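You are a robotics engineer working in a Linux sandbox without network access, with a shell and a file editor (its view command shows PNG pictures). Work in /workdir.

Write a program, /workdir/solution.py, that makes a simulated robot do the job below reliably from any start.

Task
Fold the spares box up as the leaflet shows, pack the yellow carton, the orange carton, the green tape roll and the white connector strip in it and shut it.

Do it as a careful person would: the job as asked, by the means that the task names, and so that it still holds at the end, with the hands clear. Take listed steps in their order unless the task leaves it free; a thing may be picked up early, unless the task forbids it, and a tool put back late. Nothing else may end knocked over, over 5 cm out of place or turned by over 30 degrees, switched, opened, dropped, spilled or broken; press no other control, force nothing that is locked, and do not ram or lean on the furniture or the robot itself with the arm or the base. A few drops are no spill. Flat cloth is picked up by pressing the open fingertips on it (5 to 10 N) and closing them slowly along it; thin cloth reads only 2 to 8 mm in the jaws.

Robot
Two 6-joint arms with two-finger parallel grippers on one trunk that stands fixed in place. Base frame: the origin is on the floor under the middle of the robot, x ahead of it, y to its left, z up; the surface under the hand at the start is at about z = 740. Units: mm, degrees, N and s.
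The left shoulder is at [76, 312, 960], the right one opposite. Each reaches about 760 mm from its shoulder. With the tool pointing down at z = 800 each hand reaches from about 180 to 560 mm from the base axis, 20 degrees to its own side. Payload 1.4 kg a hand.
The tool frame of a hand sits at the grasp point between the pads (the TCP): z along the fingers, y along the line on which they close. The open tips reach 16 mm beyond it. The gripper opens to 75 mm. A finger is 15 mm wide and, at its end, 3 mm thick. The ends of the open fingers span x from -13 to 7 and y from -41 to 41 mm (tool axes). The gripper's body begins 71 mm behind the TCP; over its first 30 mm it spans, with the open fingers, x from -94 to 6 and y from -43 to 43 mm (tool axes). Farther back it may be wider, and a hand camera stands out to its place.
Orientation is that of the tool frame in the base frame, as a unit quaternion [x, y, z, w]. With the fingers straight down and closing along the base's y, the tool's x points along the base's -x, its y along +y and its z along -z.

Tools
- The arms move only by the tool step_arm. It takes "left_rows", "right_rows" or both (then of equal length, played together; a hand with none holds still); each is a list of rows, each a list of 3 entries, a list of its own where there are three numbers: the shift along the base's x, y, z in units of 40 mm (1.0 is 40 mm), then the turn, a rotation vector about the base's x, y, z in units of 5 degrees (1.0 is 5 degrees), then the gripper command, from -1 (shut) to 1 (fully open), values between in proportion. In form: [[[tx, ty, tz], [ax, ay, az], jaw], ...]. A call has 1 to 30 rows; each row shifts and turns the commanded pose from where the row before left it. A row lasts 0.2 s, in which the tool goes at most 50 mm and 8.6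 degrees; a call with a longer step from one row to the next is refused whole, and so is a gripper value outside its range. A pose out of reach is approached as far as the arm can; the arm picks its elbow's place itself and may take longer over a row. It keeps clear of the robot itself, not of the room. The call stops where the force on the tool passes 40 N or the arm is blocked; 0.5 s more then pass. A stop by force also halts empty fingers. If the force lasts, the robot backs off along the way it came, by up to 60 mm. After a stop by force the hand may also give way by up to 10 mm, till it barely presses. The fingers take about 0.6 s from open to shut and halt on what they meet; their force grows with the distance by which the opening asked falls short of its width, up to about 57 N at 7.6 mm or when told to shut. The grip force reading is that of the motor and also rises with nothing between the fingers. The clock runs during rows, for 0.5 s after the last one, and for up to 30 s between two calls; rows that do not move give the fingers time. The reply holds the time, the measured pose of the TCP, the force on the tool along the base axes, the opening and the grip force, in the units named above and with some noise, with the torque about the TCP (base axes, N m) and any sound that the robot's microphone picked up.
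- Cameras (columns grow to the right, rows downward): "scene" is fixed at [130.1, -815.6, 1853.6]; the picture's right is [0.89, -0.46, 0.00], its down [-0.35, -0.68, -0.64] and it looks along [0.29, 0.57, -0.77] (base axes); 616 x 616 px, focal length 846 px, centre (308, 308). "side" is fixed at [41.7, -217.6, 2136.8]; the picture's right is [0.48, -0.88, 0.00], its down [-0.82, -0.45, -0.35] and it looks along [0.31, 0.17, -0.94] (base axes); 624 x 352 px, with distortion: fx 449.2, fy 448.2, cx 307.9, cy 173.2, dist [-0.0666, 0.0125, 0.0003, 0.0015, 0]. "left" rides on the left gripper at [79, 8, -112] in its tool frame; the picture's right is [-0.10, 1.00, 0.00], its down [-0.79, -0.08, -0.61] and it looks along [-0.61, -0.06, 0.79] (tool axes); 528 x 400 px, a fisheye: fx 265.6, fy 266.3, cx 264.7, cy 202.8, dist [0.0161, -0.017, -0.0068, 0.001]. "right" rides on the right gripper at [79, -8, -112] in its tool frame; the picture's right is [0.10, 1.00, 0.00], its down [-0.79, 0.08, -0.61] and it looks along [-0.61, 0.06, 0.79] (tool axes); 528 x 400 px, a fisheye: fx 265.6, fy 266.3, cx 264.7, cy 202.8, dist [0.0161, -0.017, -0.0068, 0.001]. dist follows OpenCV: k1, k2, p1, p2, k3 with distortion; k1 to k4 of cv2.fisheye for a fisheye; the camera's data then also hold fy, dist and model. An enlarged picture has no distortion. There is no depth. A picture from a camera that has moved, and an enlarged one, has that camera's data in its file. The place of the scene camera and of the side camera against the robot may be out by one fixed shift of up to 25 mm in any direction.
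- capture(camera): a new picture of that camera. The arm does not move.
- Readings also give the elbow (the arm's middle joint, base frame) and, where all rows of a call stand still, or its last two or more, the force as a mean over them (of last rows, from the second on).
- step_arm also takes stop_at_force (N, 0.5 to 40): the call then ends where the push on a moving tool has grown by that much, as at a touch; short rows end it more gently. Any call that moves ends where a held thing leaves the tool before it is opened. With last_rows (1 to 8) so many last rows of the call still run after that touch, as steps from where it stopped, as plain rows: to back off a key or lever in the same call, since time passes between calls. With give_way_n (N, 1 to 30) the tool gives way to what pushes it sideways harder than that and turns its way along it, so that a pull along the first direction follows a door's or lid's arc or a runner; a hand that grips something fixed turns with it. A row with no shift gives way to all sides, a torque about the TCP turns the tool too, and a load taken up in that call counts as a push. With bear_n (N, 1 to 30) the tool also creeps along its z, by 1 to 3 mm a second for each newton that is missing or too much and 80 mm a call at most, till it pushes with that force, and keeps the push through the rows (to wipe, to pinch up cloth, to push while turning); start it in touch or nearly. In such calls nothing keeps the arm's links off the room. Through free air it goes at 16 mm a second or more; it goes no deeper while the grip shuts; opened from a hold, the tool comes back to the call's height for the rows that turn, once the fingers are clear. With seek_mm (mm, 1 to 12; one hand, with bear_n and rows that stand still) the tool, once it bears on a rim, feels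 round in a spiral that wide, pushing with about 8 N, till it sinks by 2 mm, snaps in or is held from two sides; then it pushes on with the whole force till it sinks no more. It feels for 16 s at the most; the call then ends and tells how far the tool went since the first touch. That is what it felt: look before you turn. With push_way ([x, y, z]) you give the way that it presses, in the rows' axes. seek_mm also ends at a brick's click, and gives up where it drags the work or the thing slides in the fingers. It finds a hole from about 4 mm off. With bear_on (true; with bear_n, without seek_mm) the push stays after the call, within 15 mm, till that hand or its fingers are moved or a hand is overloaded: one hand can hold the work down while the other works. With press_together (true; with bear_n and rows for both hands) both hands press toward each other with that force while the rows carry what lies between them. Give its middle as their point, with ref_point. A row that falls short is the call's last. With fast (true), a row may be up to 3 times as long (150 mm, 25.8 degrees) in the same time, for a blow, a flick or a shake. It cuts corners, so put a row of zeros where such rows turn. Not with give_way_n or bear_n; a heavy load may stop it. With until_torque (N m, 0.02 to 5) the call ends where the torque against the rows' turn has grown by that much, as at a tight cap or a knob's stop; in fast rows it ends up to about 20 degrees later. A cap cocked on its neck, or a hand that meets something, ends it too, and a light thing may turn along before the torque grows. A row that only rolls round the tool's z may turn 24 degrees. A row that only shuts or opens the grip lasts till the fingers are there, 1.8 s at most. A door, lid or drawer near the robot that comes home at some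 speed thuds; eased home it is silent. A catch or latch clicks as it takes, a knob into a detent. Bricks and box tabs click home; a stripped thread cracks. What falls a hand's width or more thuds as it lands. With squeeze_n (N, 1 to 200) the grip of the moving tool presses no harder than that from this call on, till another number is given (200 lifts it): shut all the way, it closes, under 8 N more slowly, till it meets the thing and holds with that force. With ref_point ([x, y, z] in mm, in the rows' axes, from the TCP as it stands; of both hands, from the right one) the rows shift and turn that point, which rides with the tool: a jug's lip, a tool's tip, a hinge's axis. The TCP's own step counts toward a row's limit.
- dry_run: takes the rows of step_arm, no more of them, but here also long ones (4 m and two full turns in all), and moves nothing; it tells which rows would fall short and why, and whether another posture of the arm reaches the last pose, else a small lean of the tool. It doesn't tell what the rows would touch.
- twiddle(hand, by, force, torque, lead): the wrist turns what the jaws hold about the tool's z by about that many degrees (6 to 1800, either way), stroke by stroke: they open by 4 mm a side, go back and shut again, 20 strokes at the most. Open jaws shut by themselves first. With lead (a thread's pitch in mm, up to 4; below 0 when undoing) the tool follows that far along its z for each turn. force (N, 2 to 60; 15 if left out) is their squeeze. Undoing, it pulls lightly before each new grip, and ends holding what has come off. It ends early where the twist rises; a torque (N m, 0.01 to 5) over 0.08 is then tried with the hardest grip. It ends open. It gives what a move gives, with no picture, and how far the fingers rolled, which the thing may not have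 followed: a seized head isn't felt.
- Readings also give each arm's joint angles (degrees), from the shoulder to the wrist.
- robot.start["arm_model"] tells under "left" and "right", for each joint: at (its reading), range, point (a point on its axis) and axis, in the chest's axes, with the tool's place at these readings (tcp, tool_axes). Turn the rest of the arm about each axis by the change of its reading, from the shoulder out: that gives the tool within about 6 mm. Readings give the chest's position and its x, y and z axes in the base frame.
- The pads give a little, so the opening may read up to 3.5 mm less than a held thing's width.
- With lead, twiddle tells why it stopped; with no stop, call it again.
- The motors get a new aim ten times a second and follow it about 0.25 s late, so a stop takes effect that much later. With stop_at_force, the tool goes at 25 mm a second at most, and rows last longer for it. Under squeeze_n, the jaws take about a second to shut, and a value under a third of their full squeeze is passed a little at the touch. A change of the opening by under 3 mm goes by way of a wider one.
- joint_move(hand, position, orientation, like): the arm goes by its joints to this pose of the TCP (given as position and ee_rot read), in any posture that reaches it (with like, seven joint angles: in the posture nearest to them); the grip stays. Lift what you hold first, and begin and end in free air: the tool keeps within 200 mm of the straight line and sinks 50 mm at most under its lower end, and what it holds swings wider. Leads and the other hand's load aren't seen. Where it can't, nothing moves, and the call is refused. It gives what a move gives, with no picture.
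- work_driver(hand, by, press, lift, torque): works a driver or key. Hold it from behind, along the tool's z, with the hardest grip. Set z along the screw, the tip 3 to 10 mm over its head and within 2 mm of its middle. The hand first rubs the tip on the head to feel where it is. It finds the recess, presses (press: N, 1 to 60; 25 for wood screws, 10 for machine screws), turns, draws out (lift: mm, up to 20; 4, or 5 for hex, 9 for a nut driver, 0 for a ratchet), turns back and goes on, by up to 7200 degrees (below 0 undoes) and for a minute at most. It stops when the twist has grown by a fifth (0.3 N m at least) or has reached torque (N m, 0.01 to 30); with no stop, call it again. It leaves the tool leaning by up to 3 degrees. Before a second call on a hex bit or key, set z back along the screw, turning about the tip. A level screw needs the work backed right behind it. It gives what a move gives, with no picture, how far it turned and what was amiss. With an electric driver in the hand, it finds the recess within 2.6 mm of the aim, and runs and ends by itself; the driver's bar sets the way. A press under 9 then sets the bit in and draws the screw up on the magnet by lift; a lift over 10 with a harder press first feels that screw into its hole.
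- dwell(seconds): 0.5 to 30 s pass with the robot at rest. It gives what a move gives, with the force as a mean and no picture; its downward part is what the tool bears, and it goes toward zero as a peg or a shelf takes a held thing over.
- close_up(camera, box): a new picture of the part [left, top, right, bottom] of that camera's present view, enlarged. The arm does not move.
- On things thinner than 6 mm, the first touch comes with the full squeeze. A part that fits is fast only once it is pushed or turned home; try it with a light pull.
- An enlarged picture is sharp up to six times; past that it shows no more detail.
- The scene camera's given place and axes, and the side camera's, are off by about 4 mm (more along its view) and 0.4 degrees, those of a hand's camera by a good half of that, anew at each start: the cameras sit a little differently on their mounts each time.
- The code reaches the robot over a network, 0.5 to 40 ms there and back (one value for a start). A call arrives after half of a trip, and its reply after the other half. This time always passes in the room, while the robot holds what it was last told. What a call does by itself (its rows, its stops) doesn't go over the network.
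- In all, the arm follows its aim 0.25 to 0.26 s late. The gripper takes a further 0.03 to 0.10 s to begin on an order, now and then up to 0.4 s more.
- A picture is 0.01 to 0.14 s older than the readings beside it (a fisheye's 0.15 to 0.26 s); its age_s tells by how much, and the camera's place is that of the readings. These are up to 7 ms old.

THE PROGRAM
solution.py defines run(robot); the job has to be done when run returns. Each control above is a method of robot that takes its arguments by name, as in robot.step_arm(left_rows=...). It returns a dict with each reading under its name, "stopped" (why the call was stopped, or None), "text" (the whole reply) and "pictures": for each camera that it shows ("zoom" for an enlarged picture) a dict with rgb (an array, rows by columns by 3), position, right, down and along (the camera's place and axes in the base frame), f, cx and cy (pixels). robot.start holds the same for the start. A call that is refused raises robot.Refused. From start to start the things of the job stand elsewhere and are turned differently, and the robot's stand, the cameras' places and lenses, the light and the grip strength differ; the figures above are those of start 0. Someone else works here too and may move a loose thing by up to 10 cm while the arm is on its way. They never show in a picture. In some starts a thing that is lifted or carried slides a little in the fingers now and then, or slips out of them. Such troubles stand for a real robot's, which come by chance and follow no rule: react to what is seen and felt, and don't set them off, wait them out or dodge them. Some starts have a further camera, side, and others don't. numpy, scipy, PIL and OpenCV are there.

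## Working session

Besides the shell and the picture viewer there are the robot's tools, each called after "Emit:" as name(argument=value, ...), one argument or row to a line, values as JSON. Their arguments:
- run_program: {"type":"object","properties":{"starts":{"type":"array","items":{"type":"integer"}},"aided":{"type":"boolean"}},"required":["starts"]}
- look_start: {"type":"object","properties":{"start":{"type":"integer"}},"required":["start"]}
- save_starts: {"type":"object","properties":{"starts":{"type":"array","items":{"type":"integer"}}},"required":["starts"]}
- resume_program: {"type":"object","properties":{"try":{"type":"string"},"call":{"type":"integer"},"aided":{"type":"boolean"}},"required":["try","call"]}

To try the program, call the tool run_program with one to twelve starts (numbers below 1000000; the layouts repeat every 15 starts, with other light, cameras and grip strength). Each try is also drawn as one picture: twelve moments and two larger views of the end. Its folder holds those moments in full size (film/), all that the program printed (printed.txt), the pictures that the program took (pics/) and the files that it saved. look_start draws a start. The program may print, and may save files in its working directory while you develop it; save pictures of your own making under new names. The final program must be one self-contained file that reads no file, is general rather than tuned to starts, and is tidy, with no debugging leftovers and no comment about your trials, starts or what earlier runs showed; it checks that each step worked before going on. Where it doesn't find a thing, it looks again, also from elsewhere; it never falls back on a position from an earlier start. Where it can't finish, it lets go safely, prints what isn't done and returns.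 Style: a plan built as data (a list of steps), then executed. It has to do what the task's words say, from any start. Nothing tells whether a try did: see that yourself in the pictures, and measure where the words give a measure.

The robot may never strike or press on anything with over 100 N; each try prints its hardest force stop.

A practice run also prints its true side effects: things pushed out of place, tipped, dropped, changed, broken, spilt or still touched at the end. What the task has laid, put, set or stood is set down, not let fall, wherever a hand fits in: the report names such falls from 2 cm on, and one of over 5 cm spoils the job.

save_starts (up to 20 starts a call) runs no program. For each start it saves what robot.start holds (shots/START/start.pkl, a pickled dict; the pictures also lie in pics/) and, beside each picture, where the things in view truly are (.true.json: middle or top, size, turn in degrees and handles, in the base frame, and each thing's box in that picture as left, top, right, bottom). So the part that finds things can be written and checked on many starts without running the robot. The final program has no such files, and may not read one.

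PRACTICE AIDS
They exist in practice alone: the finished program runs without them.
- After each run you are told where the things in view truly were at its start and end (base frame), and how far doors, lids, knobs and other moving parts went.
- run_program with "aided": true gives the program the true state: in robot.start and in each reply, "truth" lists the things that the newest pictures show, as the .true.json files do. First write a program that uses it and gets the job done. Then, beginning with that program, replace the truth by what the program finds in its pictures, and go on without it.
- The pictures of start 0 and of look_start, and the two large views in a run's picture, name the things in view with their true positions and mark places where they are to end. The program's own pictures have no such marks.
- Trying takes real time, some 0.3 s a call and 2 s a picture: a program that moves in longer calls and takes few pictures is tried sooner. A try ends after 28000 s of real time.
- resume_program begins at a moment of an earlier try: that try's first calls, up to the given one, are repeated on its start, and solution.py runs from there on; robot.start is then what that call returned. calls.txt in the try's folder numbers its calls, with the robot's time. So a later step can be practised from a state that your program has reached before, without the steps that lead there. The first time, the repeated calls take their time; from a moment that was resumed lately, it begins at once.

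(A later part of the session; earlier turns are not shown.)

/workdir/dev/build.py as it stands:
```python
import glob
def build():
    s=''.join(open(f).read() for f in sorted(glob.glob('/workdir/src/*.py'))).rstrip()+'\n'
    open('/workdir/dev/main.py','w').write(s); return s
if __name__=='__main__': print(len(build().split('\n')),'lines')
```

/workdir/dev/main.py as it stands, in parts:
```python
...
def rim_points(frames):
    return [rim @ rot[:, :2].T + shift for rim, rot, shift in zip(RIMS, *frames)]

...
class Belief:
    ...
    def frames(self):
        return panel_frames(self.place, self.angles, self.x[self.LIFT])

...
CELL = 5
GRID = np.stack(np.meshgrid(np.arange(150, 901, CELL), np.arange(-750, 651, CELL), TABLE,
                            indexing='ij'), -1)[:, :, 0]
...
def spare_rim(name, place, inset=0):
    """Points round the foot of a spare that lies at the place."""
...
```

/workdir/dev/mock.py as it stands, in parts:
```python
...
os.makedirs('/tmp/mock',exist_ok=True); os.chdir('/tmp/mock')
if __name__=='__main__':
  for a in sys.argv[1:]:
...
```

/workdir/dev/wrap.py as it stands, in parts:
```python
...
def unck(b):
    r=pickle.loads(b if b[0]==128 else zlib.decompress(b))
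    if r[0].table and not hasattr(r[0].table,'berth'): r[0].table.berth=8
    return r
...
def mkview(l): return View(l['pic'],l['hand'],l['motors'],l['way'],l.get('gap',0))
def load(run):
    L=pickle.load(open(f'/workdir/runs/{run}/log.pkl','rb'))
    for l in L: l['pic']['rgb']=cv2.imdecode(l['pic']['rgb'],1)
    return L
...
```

```bash
cd /workdir/runs; echo 246; sed -n 1,200p 137_start246/trace.txt | cut -c1-210 | head -70; echo; echo 244; cat 137_start244/trace.txt | cut -c1-200 | head -30; echo 241; cat 137_start241/trace.txt | cut -c1-200 | head -50
```

```text
246
   NOFIT 23 [ 41.  282.8]
   NOFIT 25 [ 22.  217.8]
   NOFIT 11 [ 53.  330.4]
   NOFIT 13 [ 45.  308.4]
   NOFIT 21 [ 63.  319.6]
   NOFIT 16 [ 0. 53.]
   NOFIT 19 [ 62.5 352.9]
   NOFIT 9 [ 72.  303.8]
   NOFIT 4 [0. 0.]
   NOFIT 7 [ 23.  206.4]
   NOFIT 16 [ 0.  55.8]
   NOFIT 4 [0. 0.]
26 survey 520,-145,34 /521,-153,33 t0 l=0/? [141.  179.6]
{'y': '554,129,163', 'o': '391,269,89', 'g': '495,214,88', 'w': '617,309,101'}
CK 26 step 0
[r ls m78]    !! 31 row 12 (right): force 40 N  
      lag r 0,1,4,-2,-2,0 mm -31,-3,-22 q 20,39,108,33,89,-102 g56/54
40   r g52/0N(-4,1,-1) ls1 | g48/14N(0,3,0) ls4 | g48/13N(3,3,-2) ls9 | g48/14N(4,3,-1) ls16 | g45/15N(5,3,-2) ls26 | g45/13N(6,3,-2) ls30 | g62/0N(2,1,-1) ls13
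43 seen 525,-141,35 /525,-149,33 t0 ls=12/13 [213.5 238.3]
[r ls m310] 55   r g2/51N(8,-1,10) ls33 T3 | g2/51N(12,-3,4) ls92 | g40/0N(1,3,2) ls46
57 seen 524,-138,36 /526,-147,35 t0 ls=45/46 [216.  226.2]
[r ls m354] 69   r g2/51N(0,1,4) ls49 | g2/51N(9,0,4) ls112 | g40/0N(4,1,6) ls66
71 seen 527,-140,36 /526,-148,35 t0 ls=65/66 [182. 285.]
[r ls m438 held] 89   r g0/40N(11,-6,0) ls133 | g0/40N(-8,1,-1)F2,1,-3 ls136 | g0/39N(0,-5,-3) ls80
91 seen 527,-138,36 /526,-148,35 t0 ls=80/80 [217.5 227.1]
[r slide 427,-138,12 m16] 99   r g44/0N(-1,-3,-2) | g2/51N(-2,-1,-1) | g44/0N(4,-4,2)
   NOFIT 101 [  2.5 239.3]
101 seen 426,-138,13 /425,-145,11 t0 l=0/? [165.  181.6]
[r rs m167]    !! 114 row 8 (right): the arm was blocked 
      lag r 1,6,3,15,4,-4 mm -92,-32,-105 q 17,46,132,-53,93,93 g43/36
121   r g51/2N(0,-3,-2) rs1 | g49/14N(-3,-3,-1) rs4 | g48/13N(-7,-3,-4) rs9 | g45/13N(-6,-3,-4) rs16 | g45/13N(-9,-3,-6) rs26 | g35/0N(-3,-2,-9) rs28 | g62/0N(-1,-1,-4) rs26
125 seen 430,-134,11 /427,-143,11 t0 rs=29/26 [107. 109.]
[r ls m450 held] 142   r g0/0N(6,-3,-5) ls132 | g0/0N(-3,-2,5)F2,2,-5 ls142 | g0/0N(-1,-2,-3) ls84
145 seen 428,-136,12 /427,-143,11 t0 ls=84/84 [225.5 234.9]
[r rs m248] 161   r g46/5N(2,-2,-2) rs28 | g39/13N(0,-3,-1) rs33 | g39/12N(-4,-3,-4) rs38 | g39/14N(-5,-3,-4) rs45 | g38/14N(-7,-3,-5) rs56 | g36/13N(-7,-1,-8) rs92 | g62/0N(6,0,3) rs52
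163 seen 436,-132,11 /434,-140,10 t0 rs=52/52 [187.  199.6]
[r rs m450 held] 181   r g0/0N(-12,-5,-11) rs135 | g0/0N(-1,-4,2)F0,1,-6 rs140 | g0/0N(2,-2,-5) rs83
183 seen 423,-137,9 /420,-144,7 t0 rs=83/83 [160. 277.]
CK 183 step 1
[r lbe m-15 held] 196   r g40/0N(2,-2,-1) lbe-0 | g2/51N(2,-4,-2) lbe75 | g2/51N(1,-5,-2) lbe153 | g40/0N(4,0,2) lbe92
198 seen 425,-137,9 /424,-145,8 t0 lbe=92/92 [269.3 292.3]
[r lfe m-41 held] 205   r g40/0N(-1,2,-2) lfe-0 | g2/51N(1,1,0) lfe67 | g2/51N(-1,-1,0) lfe139 | g40/0N(4,1,5) lfe83
207 seen 428,-137,10 /427,-145,8 t0 lfe=81/83 [252.5 276.7]
[r rfe m-46 held] 214   r g40/0N(2,2,1) rfe-1 | g2/50N(5,1,0) rfe69 | g2/51N(4,-1,0) rfe140 | g40/0N(3,-2,0) rfe84
217 seen 434,-140,10 /431,-146,9 t0 rfe=82/84 [215.5 245.3]
[r slide 433,-170,18 m20] 226   r g44/0N(-2,-3,-3) | g2/51N(-1,-2,-2) | g44/0N(2,-2,3)
228 seen 431,-167,18 /430,-173,17 t0 l=0/? [166.5 278.9]
[r rbe m-20 held]    !! 231  ["left hand out of reach, approached as far as the arm can: row 7 (row 7: the arm would meet the robot's body; short by 4.0 mm and 1.0 degrees)"]
   !! 232  ['heard: thud']
   NOFIT 234 [  0.  115.1]
   NOFIT 236 [  1.  158.4]
   NOFIT 236 [  7.  146.8]
   NOFIT 238 [  0.  227.6]
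   NOFIT 238 [ 0.  24.4]
   NOFIT 240 [  1.  187.2]
   NOFIT 240 [ 2.  99.8]
   NOFIT 242 [  0.  170.2]
   NOFIT 242 [ 0.  30.4]
   NOFIT 244 [  6.  170.4]
   NOFIT 244 [ 5.2 40.1]
   NOFIT 246 [  6.  170.9]
   NOFIT 246 [ 0.  91.4]
   NOFIT 249 [  1.  192.4]
   NOFIT 249 [  3.  144.8]
   NOFIT 251 [  0.  244.1]
   NOFIT 251 [ 0.  70.2]
   NOFIT 253 [  0.  211.2]
   NOFIT 253 [  4.  168.6]
   NOFIT 255 [  1. 240.]
   NOFIT 255 [ 6.  63.8]

244
   NOFIT 16 [  0. 148.]
   NOFIT 4 [0. 0.]
   NOFIT 16 [  0.  163.6]
   NOFIT 19 [  8.  287.2]
   NOFIT 21 [ 80. 353.]
   NOFIT 25 [  3.  127.2]
   NOFIT 23 [ 94.  308.6]
   NOFIT 11 [ 37.  216.6]
   NOFIT 13 [ 26.  309.6]
   NOFIT 9 [ 66. 280.]
   NOFIT 4 [0. 0.]
26 survey 507,-160,168 /515,-170,167 t0 l=0/0 [123.  137.4]
{'y': '477,234,40', 'o': '450,69,119', 'g': '584,182,197', 'w': '608,58,64'}
CK 26 step 0

FAILED at 26 there is no place for the box from which the step can be done

FAILED at 30 the base is not to be seen

FAILED at 34 the base is not to be seen

FAILED at 38 the base is not to be seen

FAILED at 42 the base is not to be seen
UNDONE 1 the base is not to be seen
241
   NOFIT 16 [  0.  173.8]
   NOFIT 21 [ 88.  349.2]
   NOFIT 19 [ 47. 309.]
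   NOFIT 23 [ 60.  323.4]
   NOFIT 11 [  3.  150.4]
   NOFIT 13 [ 57.  321.8]
   NOFIT 4 [0. 0.]
   NOFIT 7 [ 25.  181.4]
   NOFIT 16 [  0.  174.4]
   NOFIT 4 [0. 0.]
   NOFIT 7 [ 41.  139.6]
26 survey 451,-326,18 /448,-332,18 t0 l=0/? [ 41.  139.6]
{'y': '667,63,67', 'o': '427,152,184', 'g': '296,200,53', 'w': '526,-7,74'}
CK 26 step 0
[r rs m163]    !! 37 row 8 (right): the held thing left the tool 
      lag r -1,5,2,15,-3,4 mm -90,-8,-96 q 8,44,139,-58,85,-93 g37/36
44   r g51/0N(-1,1,-2) rs-0 | g48/11N(-5,1,-1) rs3 | g48/11N(-9,1,-3) rs8 | g44/15N(-9,2,-4) rs15 | g44/15N(-14,3,-7) rs24 | g36/0N(-8,0,-10) rs24 | g62/0N(0,1,-2) rs23
   NOFIT 48 [  0.  226.8]
   NOFIT 48 [  0.  121.2]
   NOFIT 48 [  0. 224.]
   NOFIT 48 [  0. 120.]
   NOFIT 50 [  0.  259.6]
   NOFIT 50 [  0.  191.2]
   NOFIT 50 [  0. 274.]
   NOFIT 50 [  0.  190.4]
   NOFIT 56 [  0.  228.8]
   NOFIT 56 [  0.  121.2]
   NOFIT 56 [  0.  228.8]
   NOFIT 56 [  0.  121.2]
   NOFIT 58 [  0.  255.8]
   NOFIT 58 [  0.  190.4]
   NOFIT 58 [  0.  255.6]
   NOFIT 58 [  0.  191.2]
61 seen 453,-326,18 /452,-332,18 t0 rs=11/23 [230.  270.2]
[r rs m195] 77   r g50/0N(-1,1,-1) rs24 | g41/13N(-4,2,0) rs29 | g40/12N(-8,1,-4) rs34 | g40/11N(-9,2,-5) rs41 | g40/16N(-13,2,-7) rs52 | g38/12N(-10,1,-9) rs87 | g62/0N(4,0,4) rs45
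   NOFIT 80 [  0. 227.]
   NOFIT 80 [  0.  118.6]
   NOFIT 80 [  0.  227.8]
   NOFIT 80 [  0.  121.2]
   NOFIT 82 [  0.  254.6]
   NOFIT 82 [  0.  191.2]
   NOFIT 82 [  0.  256.2]
   NOFIT 82 [  0.  190.4]
85 seen 457,-325,18 /457,-330,17 t0 rs=43/45 [220.5 269.9]
[r rs m398] 95   r g2/46N(-5,-4,-2) rs78 | g2/46N(-12,-5,-7) rs133 | g40/0N(2,-1,-3) rs79
97 seen 454,-323,16 /454,-328,16 t0 rs=79/79 [230.5 308.7]
[r ls m120] 113   r g51/0N(-8,4,-2) ls2 | g46/10N(-5,5,-1) ls6 | g46/10N(-2,5,-3) ls10 | g46/13N(0,5,-3) ls17 | g45/11N(2,4,-3) ls27 | g44/14N(4,4,-4) ls45 | g62/0N(-1,-1,0) ls22
115 seen 460,-321,16 /458,-327,16 t0 ls=22/22 [232.5 328.9]
[r ls m362] 125   r g2/54N(5,1,6) ls41 T3 | g2/54N(5,-1,-3) ls114 | g40/0N(1,-1,2) ls67
   NOFIT 127 [  0.  232.6]
```

View /workdir/runs/137_start246/film.png

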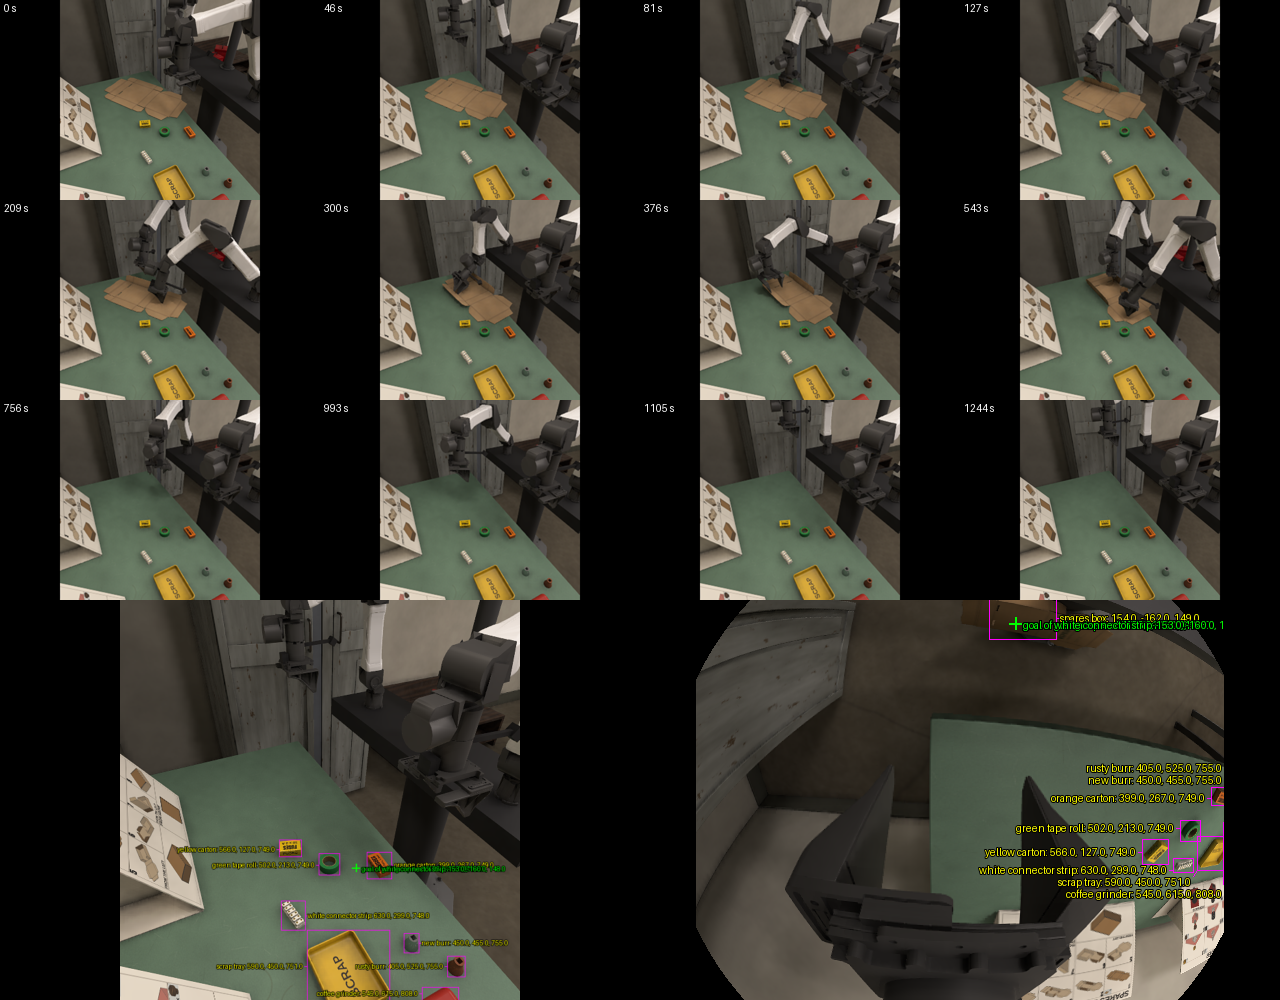

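```bash
cat /workdir/src/45_table.py; ls /workdir/dev/*.py | tr '\n' ' '
```

```text
# ---------------------------------------------------------------- the table and the spares

CELL = 5
GRID = np.stack(np.meshgrid(np.arange(150, 901, CELL), np.arange(-750, 651, CELL), TABLE,
                            indexing='ij'), -1)[:, :, 0]

# The colour tests take the tones of a View; glare makes a colour lighter and paler.
Spare = namedtuple('Spare', 'size round coloured')
SPARES = {
    'yellow carton': Spare((52, 34, 19), False, lambda warm, blue, light:
                           (abs(warm - 0.33) < 0.19) & (blue - 0.5 * light.clip(0) < -0.5)),
    'orange carton': Spare((58, 30, 18), False, lambda warm, blue, light:
                           (abs(warm + 0.55 * light.clip(-0.1) - 0.92) < 0.26) & (blue < 0.5 * light)
                           & (3 * warm + blue > 0.9) & ((warm > 0.55) | (blue > -0.06))),
    'green tape roll': Spare((47, 47, 19), True, lambda warm, blue, light:
                             (warm < 0.05) & (blue < -0.05) & (warm + blue - 0.3 * light.clip(0) < -0.27)),
    'white connector strip': Spare((60, 20, 17), False, lambda warm, blue, light:
                                   (abs(warm - 0.21) < 0.1) & (abs(blue - 0.08) < 0.12) & (light > -0.45))}


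def spare_rim(name, place, inset=0):
    """Points round the foot of a spare that lies at the place."""
    spare, angles = SPARES[name], np.arange(16) * np.pi / 8
    rim = np.c_[np.cos(angles), np.sin(angles), 0 * angles]
    if not spare.round:
        rim /= abs(rim).max(1)[:, None]
    return at_place(rim * (np.divide(spare.size, 2) - inset), place) + TABLE * UP


def spare_balls(name, place):
    radius = SPARES[name].size[2] / 2
    return np.c_[spare_rim(name, place, radius) + radius * UP, [radius] * 16]


def _overlap(view, blob, name, place):
    """How well the outline of a blob agrees with that of a spare at the place, from 0 to 1."""
    rim = spare_rim(name, place)
    hull = cv2.convexHull(view.project(np.vstack([rim, rim + SPARES[name].size[2] * UP])).astype('f4'))
    common = cv2.intersectConvexConvex(hull, blob)[0]
    return common / (cv2.contourArea(hull) + cv2.contourArea(blob) - common)


def _patches(view, name):
    """Outlines of the spare's colour, and of whatever lies on the mat and has much of that colour."""
    small = np.ones((3, 3), 'u1')
    coloured = SPARES[name].coloured(view.warm, view.blue, view.light) & (view.clear > 0)
    mask, with_shade = (cv2.morphologyEx((coloured & (view.light > least)).astype('u1'), cv2.MORPH_OPEN, small)
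                        for least in (-1, -2))
    parts, _ = ndimage.label(ndimage.binary_erosion(~view.mat, small))
    share = np.bincount(parts.ravel(), mask.ravel()) / np.bincount(parts.ravel()).clip(1)
    closed, with_shade = (cv2.morphologyEx(image, cv2.MORPH_CLOSE, small, iterations=2) for image in (mask, with_shade))
    for image in (mask, closed, ndimage.binary_propagation(mask, mask=with_shade), (share > 0.2)[parts]):
        yield from cv2.findContours(image.astype('u1'), cv2.RETR_EXTERNAL, cv2.CHAIN_APPROX_SIMPLE)[0]


def find_spare(view, name):
    """Each place at which the picture shows the spare, after how well it is seen there."""
    spare = SPARES[name]
    cells = view.project(GRID + spare.size[2] / 2 * UP)
    for contour in _patches(view, name):
        hull = cv2.convexHull(contour)
        if cv2.contourArea(hull) < 120:
            continue
        filled = cv2.fillPoly(np.zeros(view.mat.shape, 'u1'), [hull], 1)
        covered = GRID[view.sample(filled, cells) > 0.5, :2].astype('f4')
        if (not 0.5 < len(covered) * CELL ** 2 / spare.size[0] / spare.size[1] < 3
                or filled[2:-2, 2:-2].sum() < filled.sum()):
            continue
        round_it = cv2.dilate(filled, np.ones((13, 13), 'u1')) > cv2.dilate(filled, np.ones((5, 5), 'u1'))
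        ground = (view.mat | view.card)[round_it].mean()
        if ground < 0.3 or view.clear[round_it].mean() < 0.85:
            continue
        middle, sides, angle = cv2.minAreaRect(covered)
        blob = cv2.convexHull((hull + [(-0.5, 0), (0.5, 0), (0, -0.5), (0, 0.5)]).reshape(-1, 2).astype('f4'))
        start = np.array([*middle, angle + 90 * (sides[1] > sides[0])])
        fit = optimize.minimize(lambda place: -_overlap(view, blob, name, place), start, method='Nelder-Mead',
                                options={'initial_simplex': start + np.eye(4, 3) * (4, 4, 15),
                                         'xatol': 0.2, 'fatol': 0.002})
        if -fit.fun > 0.7:
            yield (-fit.fun - 0.7) * math.sqrt(cv2.contourArea(blob)) * min(1, ground / 0.3 - 1), fit.x


class Table:
    """Where the table ends, and what stands on it apart from the things of the job."""

    LAYER = 10

    def __init__(self, views, rims):
        mats = [ndimage.binary_opening(view.mat, iterations=2).astype('f4') for view in views]
        free = np.array([sum(view.sample(mat, view.project(GRID + height * UP)) for view, mat in zip(views, mats))
                         > 0.5 for height in range(0, 301, self.LAYER)])
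        own = np.zeros(GRID.shape[:2], 'u1')
        for rim in rims:
            cv2.fillPoly(own, [self._cells(rim)[:, ::-1].copy()], 1)
        parts, _ = ndimage.label(ndimage.binary_opening(free[0], iterations=2) | ndimage.binary_dilation(own))
        mat = free[0] & np.isin(parts, parts[own > 0])
        top = cv2.fillPoly(np.zeros_like(own), [cv2.convexHull(cv2.findNonZero(mat.astype('u1')))], 1)
        self.depth = CELL * (ndimage.distance_transform_edt(top) - ndimage.distance_transform_edt(1 - top) - 2)
        unknown = (self.depth >= 15) & ~ndimage.binary_dilation(own, iterations=3)
        free[0] = ~ndimage.binary_opening(unknown & ~free[0])
        free = np.logical_or.accumulate(free)
        free[:4] &= ~(unknown & self._small_things(views, own))
        self.room = ndimage.distance_transform_edt(free, (self.LAYER, CELL, CELL)).clip(0, 255).astype('u1')
        self.berth = 8  # how far to keep from all that

    @staticmethod
    def _small_things(views, own):
        """Small islands in the smooth mat, since shiny things take on its colour."""
        covered, disc = True, cv2.getStructuringElement(cv2.MORPH_ELLIPSE, (21, 21))
        for view in views:
            smooth = cv2.morphologyEx(view.light, cv2.MORPH_GRADIENT, np.ones((3, 3), 'u1')) < 0.17
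            bare = cv2.morphologyEx(cv2.medianBlur((view.mat & smooth).astype('u1'), 3), cv2.MORPH_OPEN, disc)
            covered &= view.sample(bare, view.project(GRID + 8 * UP)) < 0.5
        parts, _ = ndimage.label(ndimage.binary_opening(covered))
        return (np.bincount(parts.ravel())[parts] < 100) & ~np.isin(parts, parts[own > 0])

    @staticmethod
    def _cells(points):
        cells = np.rint((points[:, :2] - GRID[0, 0, :2]) / CELL).astype('i4')
        return np.clip(cells, 0, np.array(GRID.shape[:2], 'i4') - 1)

    def margin(self, points):
        """How far the points are inside the table's edge at least."""
        return self.depth[tuple(self._cells(points).T)].min(initial=999)

    def clearance(self, balls):
        layers = np.clip(np.rint((balls[:, 2] - TABLE) / self.LAYER).astype(int), 0, len(self.room) - 1)
        return (self.room[(layers, *self._cells(balls).T)] - balls[:, 3]).min() - self.berth
/workdir/dev/build.py /workdir/dev/col.py /workdir/dev/ed.py /workdir/dev/ev.py /workdir/dev/ex.py /workdir/dev/exp_fold.py /workdir/dev/exp_l.py /workdir/dev/exp_p1.py /workdir/dev/exp_pinch.py /workdir/dev/fm.py /workdir/dev/g.py /workdir/dev/hist.py /workdir/dev/id.py /workdir/dev/id2.py /workdir/dev/kin.py /workdir/dev/kin0.py /workdir/dev/lint.py /workdir/dev/main.py /workdir/dev/maps.py /workdir/dev/miss.py /workdir/dev/mock.py /workdir/dev/mot.py /workdir/dev/mv.py /workdir/dev/ov.py /workdir/dev/pics.py /workdir/dev/pk.py /workdir/dev/reachmap.py /workdir/dev/rect.py /workdir/dev/sheet.py /workdir/dev/sp.py /workdir/dev/st.py /workdir/dev/t.py /workdir/dev/t2.py /workdir/dev/top.py /workdir/dev/tr.py /workdir/dev/vis.py /workdir/dev/vt.py /workdir/dev/wrap.py 
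```

```bash
cat /workdir/src/40_vision.py
```

```text
# ---------------------------------------------------------------- pictures

# Kinds of edge: the end of a bright face, card against something else, card against card.
FACE_END, SILHOUETTE, SHADE = range(3)
Outline = namedtuple('Outline', 'panel kind worth points pixels normals')
MAT_TONES = (-0.18, -0.2, 4.7)
GRIPPER_IN_VIEW = np.array([(172, 140), (356, 140), (470, 285), (415, 400), (113, 400), (58, 285)])


class View:
    """A hand camera's picture with its colours as logarithms, taken against those of the mat."""

    def __init__(self, picture, hand, motors, way, gap):
        self.hand, self.motors, self.way = hand, motors.copy(), way.copy()
        self.focal = np.array([picture['f'], picture['fy']])
        self.centre = np.array([picture['cx'], picture['cy']])
        self.lens = np.array([*picture['dist'][::-1], 1.0])
        chain = forward(hand, motors)
        axes = np.array([picture['right'], picture['down'], picture['along']], float).T
        self.mount = chain.rot.T @ axes, chain.rot.T @ (picture['position'] - chain.tip)
        self.rot, self.eye = axes, np.array(picture['position'], float)

        red, green, blue = cv2.split(cv2.GaussianBlur(picture['rgb'].astype('f4'), (0, 0), 0.7) + 2)
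        tones = np.log([red / green, blue / green, green + 8])
        greenish = tones[:, (abs(tones[0] + 0.2) < 0.13) & (green > 25)]
        self.warm, self.blue, self.light = tones - np.median(
            np.c_[greenish, np.transpose([MAT_TONES] * 300)], axis=1).astype('f4')[:, None, None]
        self.card = (abs(self.warm - 0.44) < 0.16) & (self.blue > -0.5) & (self.warm - self.blue > 0.39)
        self.mat = (abs(self.warm) < 0.12) & (abs(self.blue) < 0.12)
        self.brown = 2.5 * red - 1.5 * green
        grey = ((abs(self.warm - 0.21) < 0.09) & (self.blue > 0.04) | (green < 14)).astype('u1')
        self.grey = cv2.morphologyEx(grey, cv2.MORPH_OPEN, np.ones((5, 5), 'u1'))
        corners = cv2.circle((green < 8).astype('u1'), self.centre.astype(int), 230, 0, -1)
        gripper = self.grey * cv2.fillPoly(corners, [GRIPPER_IN_VIEW], 1)
        gripper[:265, 264 - int(0.6 * gap):264 + int(0.6 * gap)] = 0
        self.clear = (cv2.dilate(gripper, np.ones((9, 9), 'u1')) == 0).astype('f4')

    def project(self, points):
        x, y, z = np.moveaxis((points - self.eye) @ self.rot, -1, 0)
        across = np.hypot(x, y) + 1e-9
        angle = np.minimum(np.arctan2(across, z), 1.5)
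        scale = angle * np.polyval(self.lens, angle * angle) / across
        return np.stack([x * scale, y * scale], -1) * self.focal + self.centre

    @staticmethod
    def sample(image, pixels):
        return cv2.remap(image.astype('f4', copy=False), pixels.astype('f4'), None, cv2.INTER_LINEAR)

    def edge_strength(self, outline, reach):
        """How much each half-pixel step along each normal looks like that kind of edge."""
        steps = np.arange(-reach - 3, reach + 3.1, 0.5)
        line = outline.pixels[:, None] + outline.normals[:, None] * steps[:, None]
        brown, tan, light, card, clear = (self.sample(image, line) for image in (
            self.brown, self.warm - self.blue / 2, self.light, self.card, self.clear))
        strength = np.choose(outline.kind[:, None], [
            (brown[:, 4:-8] - brown[:, 8:-4]) / (abs(brown[:, 1:-11]) + 25),
            (tan[:, 3:-9] - tan[:, 9:-3]) * 0.7 * (1 - 0.6 * card[:, 12:]),
            abs(light[:, 4:-8] - light[:, 8:-4]) * card[:, 11:-1]])
        return np.maximum(strength, 0) * card[:, 1:-11] * (clear[:, 12:] > 0.99)


class Belief:
    """Kalman estimate of the blank's place and folds and of the errors of both arms."""

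    PLACE, LIFT, ANGLES = slice(0, 3), slice(3, 6), slice(6, 6 + len(PANELS))
    # Rows: joint zero, passing joint error, joint play, sag per N m, camera mount.
    ARM_MEAN = [[0] * 6, [0] * 6, [0.17, 0.12, 0.03, 0.5, 0.45, 0.95],
                [0, 0, 0, 0.9, 0.2, 0.1], [0, 0, 1, 0, 0, 0]]
    ARM_SPREAD = [[0.8, 1.5, 1.5, 2, 2, 2.5], [0.1, 0.15, 0.15, 0.35, 0.35, 0.4],
                  [0.06, 0.06, 0.04, 0.2, 0.15, 0.25], [0.01, 0.08, 0.12, 0.4, 0.3, 0.2],
                  [1.5, 1.5, 2.5, 0.3, 0.3, 0.3]]
    FIRST = {'left': ANGLES.stop, 'right': ANGLES.stop + 30}

    def __init__(self):
        mean, spread = np.ravel(self.ARM_MEAN), np.ravel(self.ARM_SPREAD)
        self.x = np.r_[np.zeros(self.ANGLES.stop), mean, mean]
        self.cov = np.diag(np.r_[15, 15, 4, 0.2, 0.1, 0.1, [0.3] * len(PANELS), spread, spread] ** 2)
        self.seen_at = {hand: np.zeros(6) for hand in SIDE}
        self.heeded = np.ones(len(PANELS), bool)

    @property
    def place(self):
        return self.x[self.PLACE].copy()

    @property
    def angles(self):
        return self.x[self.ANGLES].copy()

    def angle(self, name):
        return self.x[self.ANGLES][NUMBER[name]]

    def bend(self, name):
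        """A panel's angle together with that of the narrow panel that leads to it, if any."""
        return self.angle(name) + (name in ('inner wall', 'lid') and self.angle(PANELS[name].parent))

    def frames(self):
        return panel_frames(self.place, self.angles, self.x[self.LIFT])

    def _reset(self, index, value, spread):
        self.x[index] = value
        self.cov[index, :] = self.cov[:, index] = 0
        self.cov[index, index] = spread ** 2

    def expect_place(self, place, spread):
        for index, scale in enumerate((1, 1, 0.35)):
            self._reset(index, place[index], spread * scale)
        for index, small in zip(range(3, 6), (0.3, 0.2, 0.2)):
            self._reset(index, 0, small)

    def expect_angle(self, name, angle, spread):
        self._reset(self.ANGLES.start + NUMBER[name], angle, spread)

    def _arm(self, hand):
        return self.x[self.FIRST[hand]:][:30].reshape(5, 6)

    @staticmethod
    def _weight(chain):
        return joint_torques(chain, chain.tip + chain.rot @ (-35, 0, -146), -10 * UP)

    def joint_error(self, hand, chain, way):
        """True joint angles less the motors' readings."""
        zero, passing, play, sag, _ = self._arm(hand)
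        return zero + passing - play * way + sag * self._weight(chain)

    def aim(self, view):
        """Give the view its true camera pose."""
        error = self.joint_error(view.hand, forward(view.hand, view.motors), view.way)
        chain = forward(view.hand, view.motors + error)
        mount = self._arm(view.hand)[4]
        view.rot = chain.rot @ turn(mount[3:]) @ view.mount[0]
        view.eye = chain.tip + chain.rot @ (view.mount[1] + mount[:3])
        return chain

    def forget_posture(self, view):
        """The passing joint errors fade as the arm moves on."""
        keep = math.exp(-abs(view.motors - self.seen_at[view.hand]).max() / 25 - 0.05)
        self.seen_at[view.hand] = view.motors
        index = self.FIRST[view.hand] + np.arange(6, 12)
        self.x[index] *= keep
        self.cov[index, :] *= keep
        self.cov[:, index] *= keep
        self.cov[index, index] += (1 - keep ** 2) * np.square(self.ARM_SPREAD[1])

    def locate(self, views, spread):
        """Search far round the expected place for the one at which the blank covers most card."""
        points = np.vstack([0.85 * rim + 0.15 * rim.mean(0)
                            for rim in rim_points(panel_frames((0, 0, 0), self.angles))])[::3]
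        signs = [((view.card - 0.35) * view.clear).astype('f4') for view in views]
        random, best = np.random.default_rng(0), self.place[None]
        for view in views:
            self.aim(view)
        for scatter in (1, 0.5, 0.25, 0.12, 0.06, 0.03):
            guesses = best[random.integers(len(best), size=800)]
            guesses = np.vstack([best, guesses + scatter * spread * random.normal(0, (1, 1, 0.35), (800, 3))])
            moved = np.array([at_place(points, guess) for guess in guesses])
            score = sum(view.sample(sign, view.project(moved)).sum(1) for view, sign in zip(views, signs))
            score -= (((guesses - self.place) * (1, 1, 3) / spread) ** 2).sum(1)
            best = guesses[np.argsort(-score)[:20]]
        self.expect_place((*best[0, :2], wrap(best[0, 2])), 14)

    def outline(self, view):
        """The edge points that should show in the picture."""
        rots, shifts = frames = self.frames()
        rot, fold = rots[EDGE_PANEL], self.angles[EDGE_CREASE] * (EDGE_CREASE > 0)
        points = np.einsum('nij,nj->ni', rot[:, :, :2], EDGES[:, 1:3]) + shifts[EDGE_PANEL]
        along = np.einsum('nij,nj->ni', rot[:, :, :2], EDGES[:, 3:5])
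        outward = np.cross(along, rot[:, :, 2])
        inside = np.sign(((view.eye - points) * rot[:, :, 2]).sum(1))[:, None]
        face = rot[:, :, 2] * inside
        across = np.cross(along, view.eye - points) * inside
        across /= np.linalg.norm(across, axis=1)[:, None] + 1e-9
        breadth, cut = (across * outward).sum(1), -CARD * np.minimum((across * face).sum(1), 0)
        points += CARD / 2 * (face - outward * (np.minimum(fold, 90) / 90)[:, None] * (inside > 0))

        hidden = cast_rays(frames, view.eye, points - 2 * outward, EDGE_PANEL)[0]
        covered, backed = cast_rays(frames, view.eye, points + across * (cut + 2)[:, None], EDGE_PANEL)
        backed |= covered
        bright = (EDGE_CREASE == 0) & (face[:, 2] > 0.55) & (breadth > 0.15) & (~backed | (cut > 0.7))
        kind = np.where(bright, FACE_END, np.where(backed, SHADE, SILHOUETTE))
        points += across * (cut * (kind == SILHOUETTE) * np.where(EDGE_CREASE, 0.5, 1))[:, None]
        pixels, beyond = view.project(np.array([points, points + across]))
        normals = (view.project(points + along) - pixels)[:, ::-1] * (1, -1)
        normals *= (np.sign(((beyond - pixels) * normals).sum(1))
                    / (np.linalg.norm(normals, axis=1) + 1e-9))[:, None]
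        shown = (~hidden & self.heeded[EDGE_PANEL] & ((EDGE_CREASE == 0) | (fold > 40) | ~backed)
                 & ((kind != SHADE) | (breadth > 0.15)) & (view.sample(view.clear, pixels[None])[0] > 0.5))
        worth = np.where(kind == SHADE, 0.5, 1) * np.where(EDGE_CREASE, 1, np.interp(breadth, (0.08, 0.2), (0, 1)))
        return Outline(*(values[shown] for values in (EDGE_PANEL, kind, worth, points, pixels, normals)))

    def _slopes(self, view, chain, outline):
        """How far each outline point moves along its normal for a unit of each unknown."""
        moved = view.project(outline.points + 0.1 * np.eye(3)[:, None])
        pull = ((moved - outline.pixels) * outline.normals).sum(2).T / 0.1

        def about(axes, points):
            axes = np.asarray(axes) * RAD
            return np.cross(outline.points, pull) @ axes.T + pull @ np.cross(points, axes).T

        rots, shifts = self.frames()
        slopes = np.zeros((len(pull), len(self.x)))
        slopes[:, [0, 1, 3]] = pull
        slopes[:, [4, 5, 2]] = about(np.eye(3), shifts[0])
        axes = [rot @ crease_axis(panel) for rot, panel in zip(rots, PANELS.values())]
        creases = shifts + [rot[:, :2] @ panel.crease for rot, panel in zip(rots, PANELS.values())]
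        slopes[:, self.ANGLES] = about(axes, creases) * CARRIED[outline.panel]
        slopes[:, self.ANGLES.start] = 0
        joints = about(chain.axes, chain.points)
        first = self.FIRST[view.hand]
        slopes[:, first:first + 30] = -np.hstack(
            [joints, joints, -joints * view.way, joints * self._weight(chain),
             pull @ chain.rot, about(chain.rot.T, view.eye)])
        return slopes

    def _search(self, view, prior, reach=45):
        """Move to the best of many random guesses, so that the fit starts near the truth."""
        chain, outline = self.aim(view), self.outline(view)
        if len(outline.panel) < 20:
            return
        root = np.linalg.cholesky(self.cov)
        left, size, right = np.linalg.svd(self._slopes(view, chain, outline) @ root, False)
        modes = max(1, int((size > 0.8 * math.sqrt(len(left))).sum()))
        shapes, right = (left * size)[:, :modes], right[:modes]
        start = right @ np.linalg.solve(root, self.x - prior)
        strength = np.minimum(view.edge_strength(outline, reach) / 0.2, 1)
        strength[outline.kind == SHADE] *= 0.7
        random, rows = np.random.default_rng(0), np.arange(len(left))
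        best = np.zeros((1, modes))
        for scatter, blur in ((1.3, 13), (0.6, 9), (0.3, 7), (0.15, 5), (0.07, 3)):
            near = ndimage.uniform_filter1d(ndimage.maximum_filter1d(strength ** 2, blur), blur)
            guesses = best[random.integers(len(best), size=1200)]
            guesses = np.vstack([best, guesses + scatter * random.normal(size=guesses.shape)])
            columns = np.clip(np.rint(2 * (guesses @ shapes.T + reach)), 0, 4 * reach).astype(int)
            score = near[rows, columns].sum(1) - 0.7 * ((guesses + start) ** 2).sum(1)
            best = guesses[np.argsort(-score)[:25]]
        self.x = self.x + root @ right.T @ best[0]

    def _refine(self, view, prior):
        """Fit to the nearest edges; gives the information matrix after the picture."""
        known = total = np.linalg.inv(self.cov)
        for reach in (8, 5, 3, 2):
            chain, outline = self.aim(view), self.outline(view)
            if len(outline.panel) < 20:
                break
            strength = view.edge_strength(outline, reach)
            steps, rows = np.arange(-reach, reach + 0.1, 0.5), np.arange(len(strength))
            peak = (strength * np.exp(-0.5 * (steps / reach) ** 2))[:, 1:-1].argmax(1) + 1
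            before, top, after = (strength[rows, peak + k] for k in (-1, 0, 1))
            offset = steps[peak] + np.clip((after - before) / (2 * top - before - after + 1e-6), -1, 1) / 4
            slopes, offset = self._slopes(view, chain, outline)[top > 0.08], offset[top > 0.08]
            change, trust = np.zeros(len(self.x)), np.array([1, 0.6, 0.2])[outline.kind[top > 0.08]]
            for scale in np.geomspace(reach, max(0.8, reach / 4), 5):
                weight = trust * (1 + ((offset - slopes @ change) / scale) ** 2) ** -2 / (2 * max(scale, 1)) ** 2
                total = known + slopes.T * weight @ slopes
                change = np.linalg.solve(total, slopes.T * weight @ offset - known @ (self.x - prior))
            self.x = self.x + change
        return total

    def support(self, view):
        """For each panel, how many of its edge points are found, and how many should be."""
        self.aim(view)
        outline = self.outline(view)
        if not len(outline.panel):
            return np.zeros((2, len(PANELS)))
        found = view.edge_strength(outline, 1).max(1) > 0.09
        due = view.sample(view.grey, (outline.pixels - 3 * outline.normals)[None])[0] < 0.5
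        due = np.maximum(found, due * np.where(outline.kind == SHADE, 0.4, 1))
        return np.array([np.bincount(outline.panel, outline.worth * counted, len(PANELS))
                         for counted in (found, due)])

    def agreement(self, view):
        """The score less the pixels that show the mat where card should be, or card where none should be."""
        score, drawn = self.score(view), np.zeros(view.card.shape, 'u1')
        for rim in rim_points(self.frames()):
            cv2.fillPoly(drawn, [np.rint(view.project(rim)).astype('i4')], 1)
        return score - 0.004 * np.count_nonzero(np.where(drawn, view.mat, view.card))

    def score(self, view):
        found, due = self.support(view).sum(1)
        return found - 0.35 * due

    def _fit(self, view, prior):
        """The better of two searches, each refined."""
        fits = []
        for _ in range(2):
            self._search(view, prior)
            information = self._refine(view, prior)
            fits.append((self.score(view), self.x.copy(), information))
            _, best, information = max(fits, key=lambda fit: fit[0])
            self.x = best.copy()
        return information

    def _scan(self, view, expected):
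        """Try the folds at all the angles that they can have, together coarsely and each one finely."""
        def merit(angles):
            for name, angle in zip(expected, angles):
                self.expect_angle(name, angle, 4)
            return self.agreement(view) - sum((abs(self.angle(name) - expected[name]) / 8) ** 1.5
                                              for name in expected)

        singly = ({**expected, name: angle}.values() for name in expected for angle in range(-6, 136, 2))
        merit(max([*singly, *itertools.product(range(-6, 136, 10), repeat=len(expected))], key=merit))

    def update(self, view, loose=(), share=0.5):
        """Take a picture in, with the loose folds at any angle. False if it doesn't match."""
        self.forget_posture(view)
        before, cov = self.x.copy(), self.cov.copy()
        prior = before.copy()
        if loose:
            expected = {name: self.angle(name) for name in loose}
            self.heeded = ~CARRIED[:, [NUMBER[name] for name in loose]].any(1)
            self._fit(view, prior)
            self.heeded[:] = True
            if len(loose) > 1:
                self._scan(view, expected)
            for name in loose:
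                self._scan(view, {name: expected[name]})
                prior[self.ANGLES][NUMBER[name]] = self.angle(name)
        information = self._fit(view, prior)
        found, due = self.support(view).sum(1)
        matched = found >= 30 and found >= share * due
        if matched:
            cov = np.linalg.inv(information)
            self.cov = (cov + cov.T) / 2
        else:
            self.x, self.cov = before, cov
        self.aim(view)
        return matched

    def find_anew(self, view, loose):
        """Take a picture in after the box was handled and may have slid away."""
        self.expect_place(self.place, 14)
        if self.update(view, loose):
            return True
        self.locate([view], 50)
        return self.update(view, loose)

    def shows(self, view, names):
        found, due = self.support(view) @ CARRIED
        return all(found[NUMBER[name]] >= max(5, 0.45 * due[NUMBER[name]]) for name in names)


def find_blank(views):
    """The belief that fits the pictures best, with the flat blank lying either way round."""
    rough, fits = Belief(), []
    rough.expect_place((*np.mean([view.eye[:2] for view in views], 0), 0), 1)
    rough.locate(views, 200)
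    for place in (rough.place, (*at_place(np.array([0, 137, 0]), rough.place)[:2], rough.place[2] + 180)):
        belief = Belief()
        belief.expect_place(place, 1)
        belief.locate(views, 20)
        scores = [belief.score(view) for view in sorted(views, key=lambda view: length(view.eye[:2] - place[:2]))
                  if belief.update(view)]
        fits.append((sum(scores), len(scores), belief))
    _, count, belief = max(fits, key=lambda fit: fit[0])
    if count < 3:
        raise Failed('the blank is not to be seen')
    for view in views:
        belief.aim(view)
    return belief
```

```bash
cd /workdir/dev; cat maps.py; cat pics.py; export OMP_NUM_THREADS=1 OPENBLAS_NUM_THREADS=1
cat > tm.py <<'EOF'
import sys
from wrap import *
def tmap(c,S=3):
    T=c.table; im=np.zeros((*GRID.shape[:2],3),'u1'); im[T.depth>=-10]=(70,70,70); im[T.depth>=0]=(60,120,60); im[T.room[0]==0]=(0,0,200); im[T.room[5]==0]=(0,120,255)
    im=cv2.resize(im,None,fx=S,fy=S,interpolation=cv2.INTER_NEAREST)
    px=lambda p:np.rint(((p[:,:2]-GRID[0,0,:2])/CELL+.5)*S)[:,::-1].astype('i4').copy()
    for r in rim_points(c.belief.frames())+[spare_rim(*s) for s in c.loose.items()]: cv2.polylines(im,[px(r)],True,(255,255,255),1)
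    for x in range(200,900,100): cv2.line(im,*px(np.array([[x,-750],[x,-700.]])).tolist(),(255,255,0))
    return im[::-1,::-1].copy()
if __name__=='__main__':
    ims=[]
    for a in sys.argv[1:]:
        r,s,*n=a.split(':'); ck=pickle.load(open(f'/workdir/runs/{r}_start{s}/ck.pkl','rb')); c,tr=unck(ck[int(n[0]) if n else min(ck)]); im=tmap(c,2); cv2.putText(im,a,(5,15),0,.5,(255,255,255)); ims.append(im)
    ims+=[ims[0]*0]*(len(ims)%2); cv2.imwrite('a.png',np.vstack([np.hstack(ims[i:i+2]) for i in range(0,len(ims),2)]))
EOF
python3 tm.py 137:246:228 128:231 137:244 128:229 137:241 128:226
```

```text
import sys,glob,json; sys.path.insert(0,'/workdir/dev')
import build; build.build()
from wrap import *
os.chdir('/tmp/mock'); ims=[]
for ST in map(int,sys.argv[1:]):
    run=os.path.basename([r for r in sorted(glob.glob('/workdir/runs/*_start*')) if int(r.split('start')[-1])%15==ST and os.path.basename(r)>'109'][0])
    ck=pickle.load(open(f'/workdir/runs/{run}/ck.pkl','rb')); c=unck(ck[min(ck)])[0]
    V=[mkview(l) for l in load(run)[:10]]
    for v in V: c.belief.aim(v)
    T=Table(V,rim_points(c.belief.frames())+[spare_rim(*s) for s in c.loose.items()])
    things={}
    for f in glob.glob(f'/workdir/shots/{ST}/pics/*.true.json'):
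        for t in json.load(open(f))['things']: things[t['name']]=t
    h=(T.room==0).sum(0); im=np.zeros(h.shape+(3,),'u1'); im[T.depth>0]=(60,90,60); im[h>0]=cv2.applyColorMap((np.sqrt(h/31)*255).astype('u1'),cv2.COLORMAP_JET)[h>0]
    im=cv2.resize(im,None,fx=2,fy=2,interpolation=0); out=[]
    for n,t in things.items():
        if 'spares box' in n: continue
        p=t.get('centre',t.get('top')); cv2.circle(im,(int((p[1]+750)/2.5),int((p[0]-150)/2.5)),3,(0,255,255) if n in SPARES else (255,255,255),1)
        if n not in SPARES: out.append('%s %d'%(short(n),T.clearance(np.array([[*p[:2],745,0]]))+8))
    print(ST,*out); cv2.putText(im,str(ST),(3,14),0,.5,(0,255,255)); ims.append(im)
ims+=[ims[0]*0]*(-len(ims)%3); cv2.imwrite('/workdir/dev/a.png',np.vstack([np.hstack(ims[i:i+3]) for i in range(0,len(ims),3)]))
# pics.py cols size run:start:n,n ...
import sys,glob,cv2,numpy as np
cols,S=int(sys.argv[1]),int(sys.argv[2]); ims=[]
for a in sys.argv[3:]:
    r,s,ns=a.split(':')
    for n in ns.split(','):
        for f in glob.glob(f'/workdir/runs/{r}_start{s}/v{int(n):04d}_*.jpg'):
            i=cv2.resize(cv2.imread(f),(S,S*400//528),interpolation=cv2.INTER_AREA); i=(255*(i/255.)**.75).astype('u1'); cv2.putText(i,f'{s}:{n}',(3,14),0,.5,(0,255,255),1); ims.append(i)
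ims+=[ims[0]*0]*(-len(ims)%cols); cv2.imwrite('/workdir/dev/a.png',np.vstack([np.hstack(ims[i:i+cols]) for i in range(0,len(ims),cols)]))
```

View /workdir/dev/a.png

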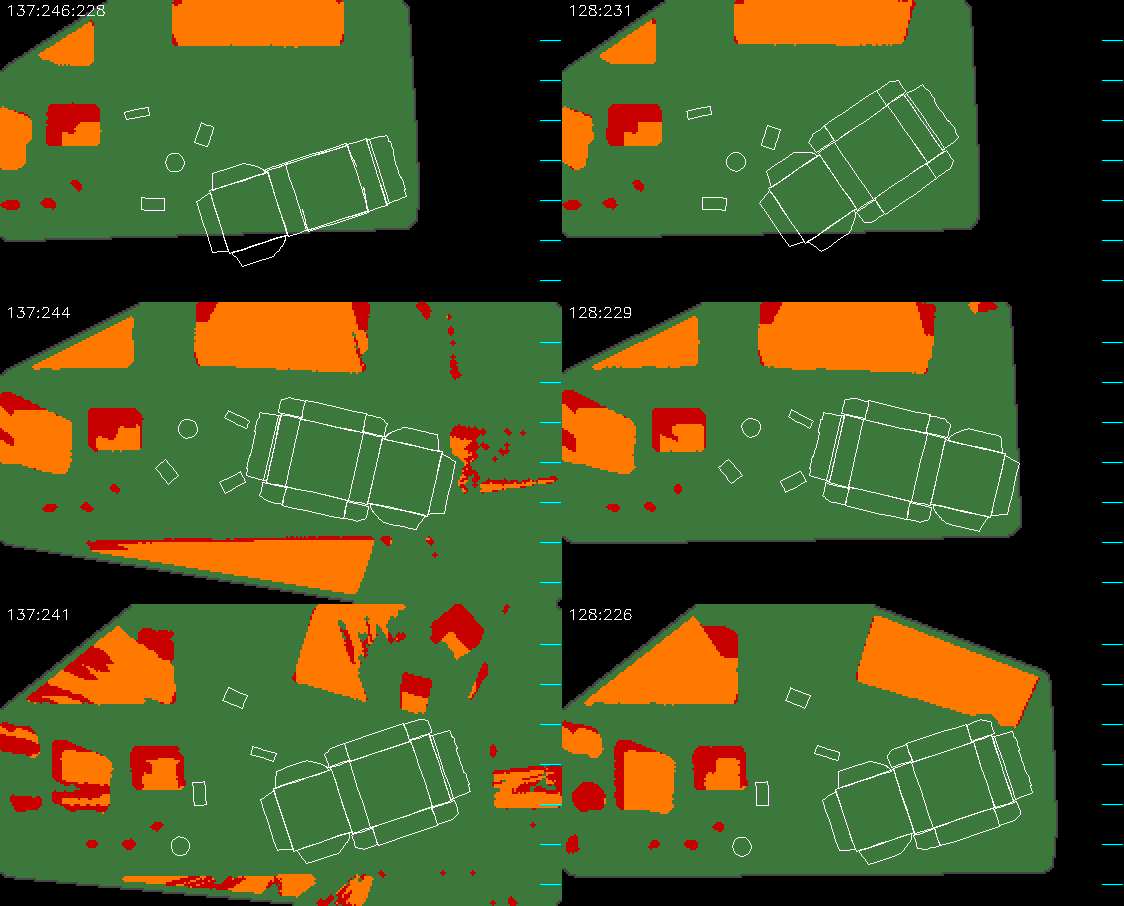

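```bash
cd /workdir/dev; export OMP_NUM_THREADS=1 OPENBLAS_NUM_THREADS=1
cat > mk.py <<'EOF'
import sys
from wrap import *
ims=[]
for a in sys.argv[1:]:
    r,s,ns=a.split(':'); L={l['n']:l for l in load(f'{r}_start{s}')}
    for n in map(int,ns.split(',')):
        v=mkview(L[n]); im=L[n]['pic']['rgb'][...,::-1].copy(); m=np.zeros_like(im); m[v.mat]=(0,160,0); m[v.card]=(60,130,200); m[v.clear==0]=(70,70,70)
        cv2.putText(im,f'{s}:{n}',(3,18),0,.7,(0,255,255),2); ims.append(cv2.resize(np.hstack([im,m]),None,fx=.6,fy=.6,interpolation=cv2.INTER_AREA))
ims+=[ims[0]*0]*(len(ims)%2); cv2.imwrite('a.png',np.vstack([np.hstack(ims[i:i+2]) for i in range(0,len(ims),2)]))
EOF
python3 mk.py 137:244:16,19,21,29 137:241:16,48,50,61
```

```text
Traceback (most recent call last):
  File "/workdir/dev/mk.py", line 7, in <module>
    v=mkview(L[n]); im=L[n]['pic']['rgb'][...,::-1].copy(); m=np.zeros_like(im); m[v.mat]=(0,160,0); m[v.card]=(60,130,200); m[v.clear==0]=(70,70,70)
             ~^^^
KeyError: 29
```

```bash
cd /workdir/dev; export OMP_NUM_THREADS=1 OPENBLAS_NUM_THREADS=1; ls ../runs/137_start244/v*; python3 mk.py 137:244:16,19,21,23 137:241:16,48,50,61; cat ../runs/137_start244/calls.txt | sed -n 26,33p | cut -c1-150
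```

```text
../runs/137_start244/v0004_l.jpg
../runs/137_start244/v0007_l.jpg
../runs/137_start244/v0009_l.jpg
../runs/137_start244/v0011_l.jpg
../runs/137_start244/v0013_l.jpg
../runs/137_start244/v0016_r.jpg
../runs/137_start244/v0019_r.jpg
../runs/137_start244/v0021_r.jpg
../runs/137_start244/v0023_r.jpg
../runs/137_start244/v0025_r.jpg
26 66.0 s step_arm
27 73.2 s step_arm
28 75.2 s step_arm
29 77.8 s step_arm
30 79.5 s step_arm
31 81.7 s step_arm
32 83.5 s step_arm
33 85.6 s step_arm
```

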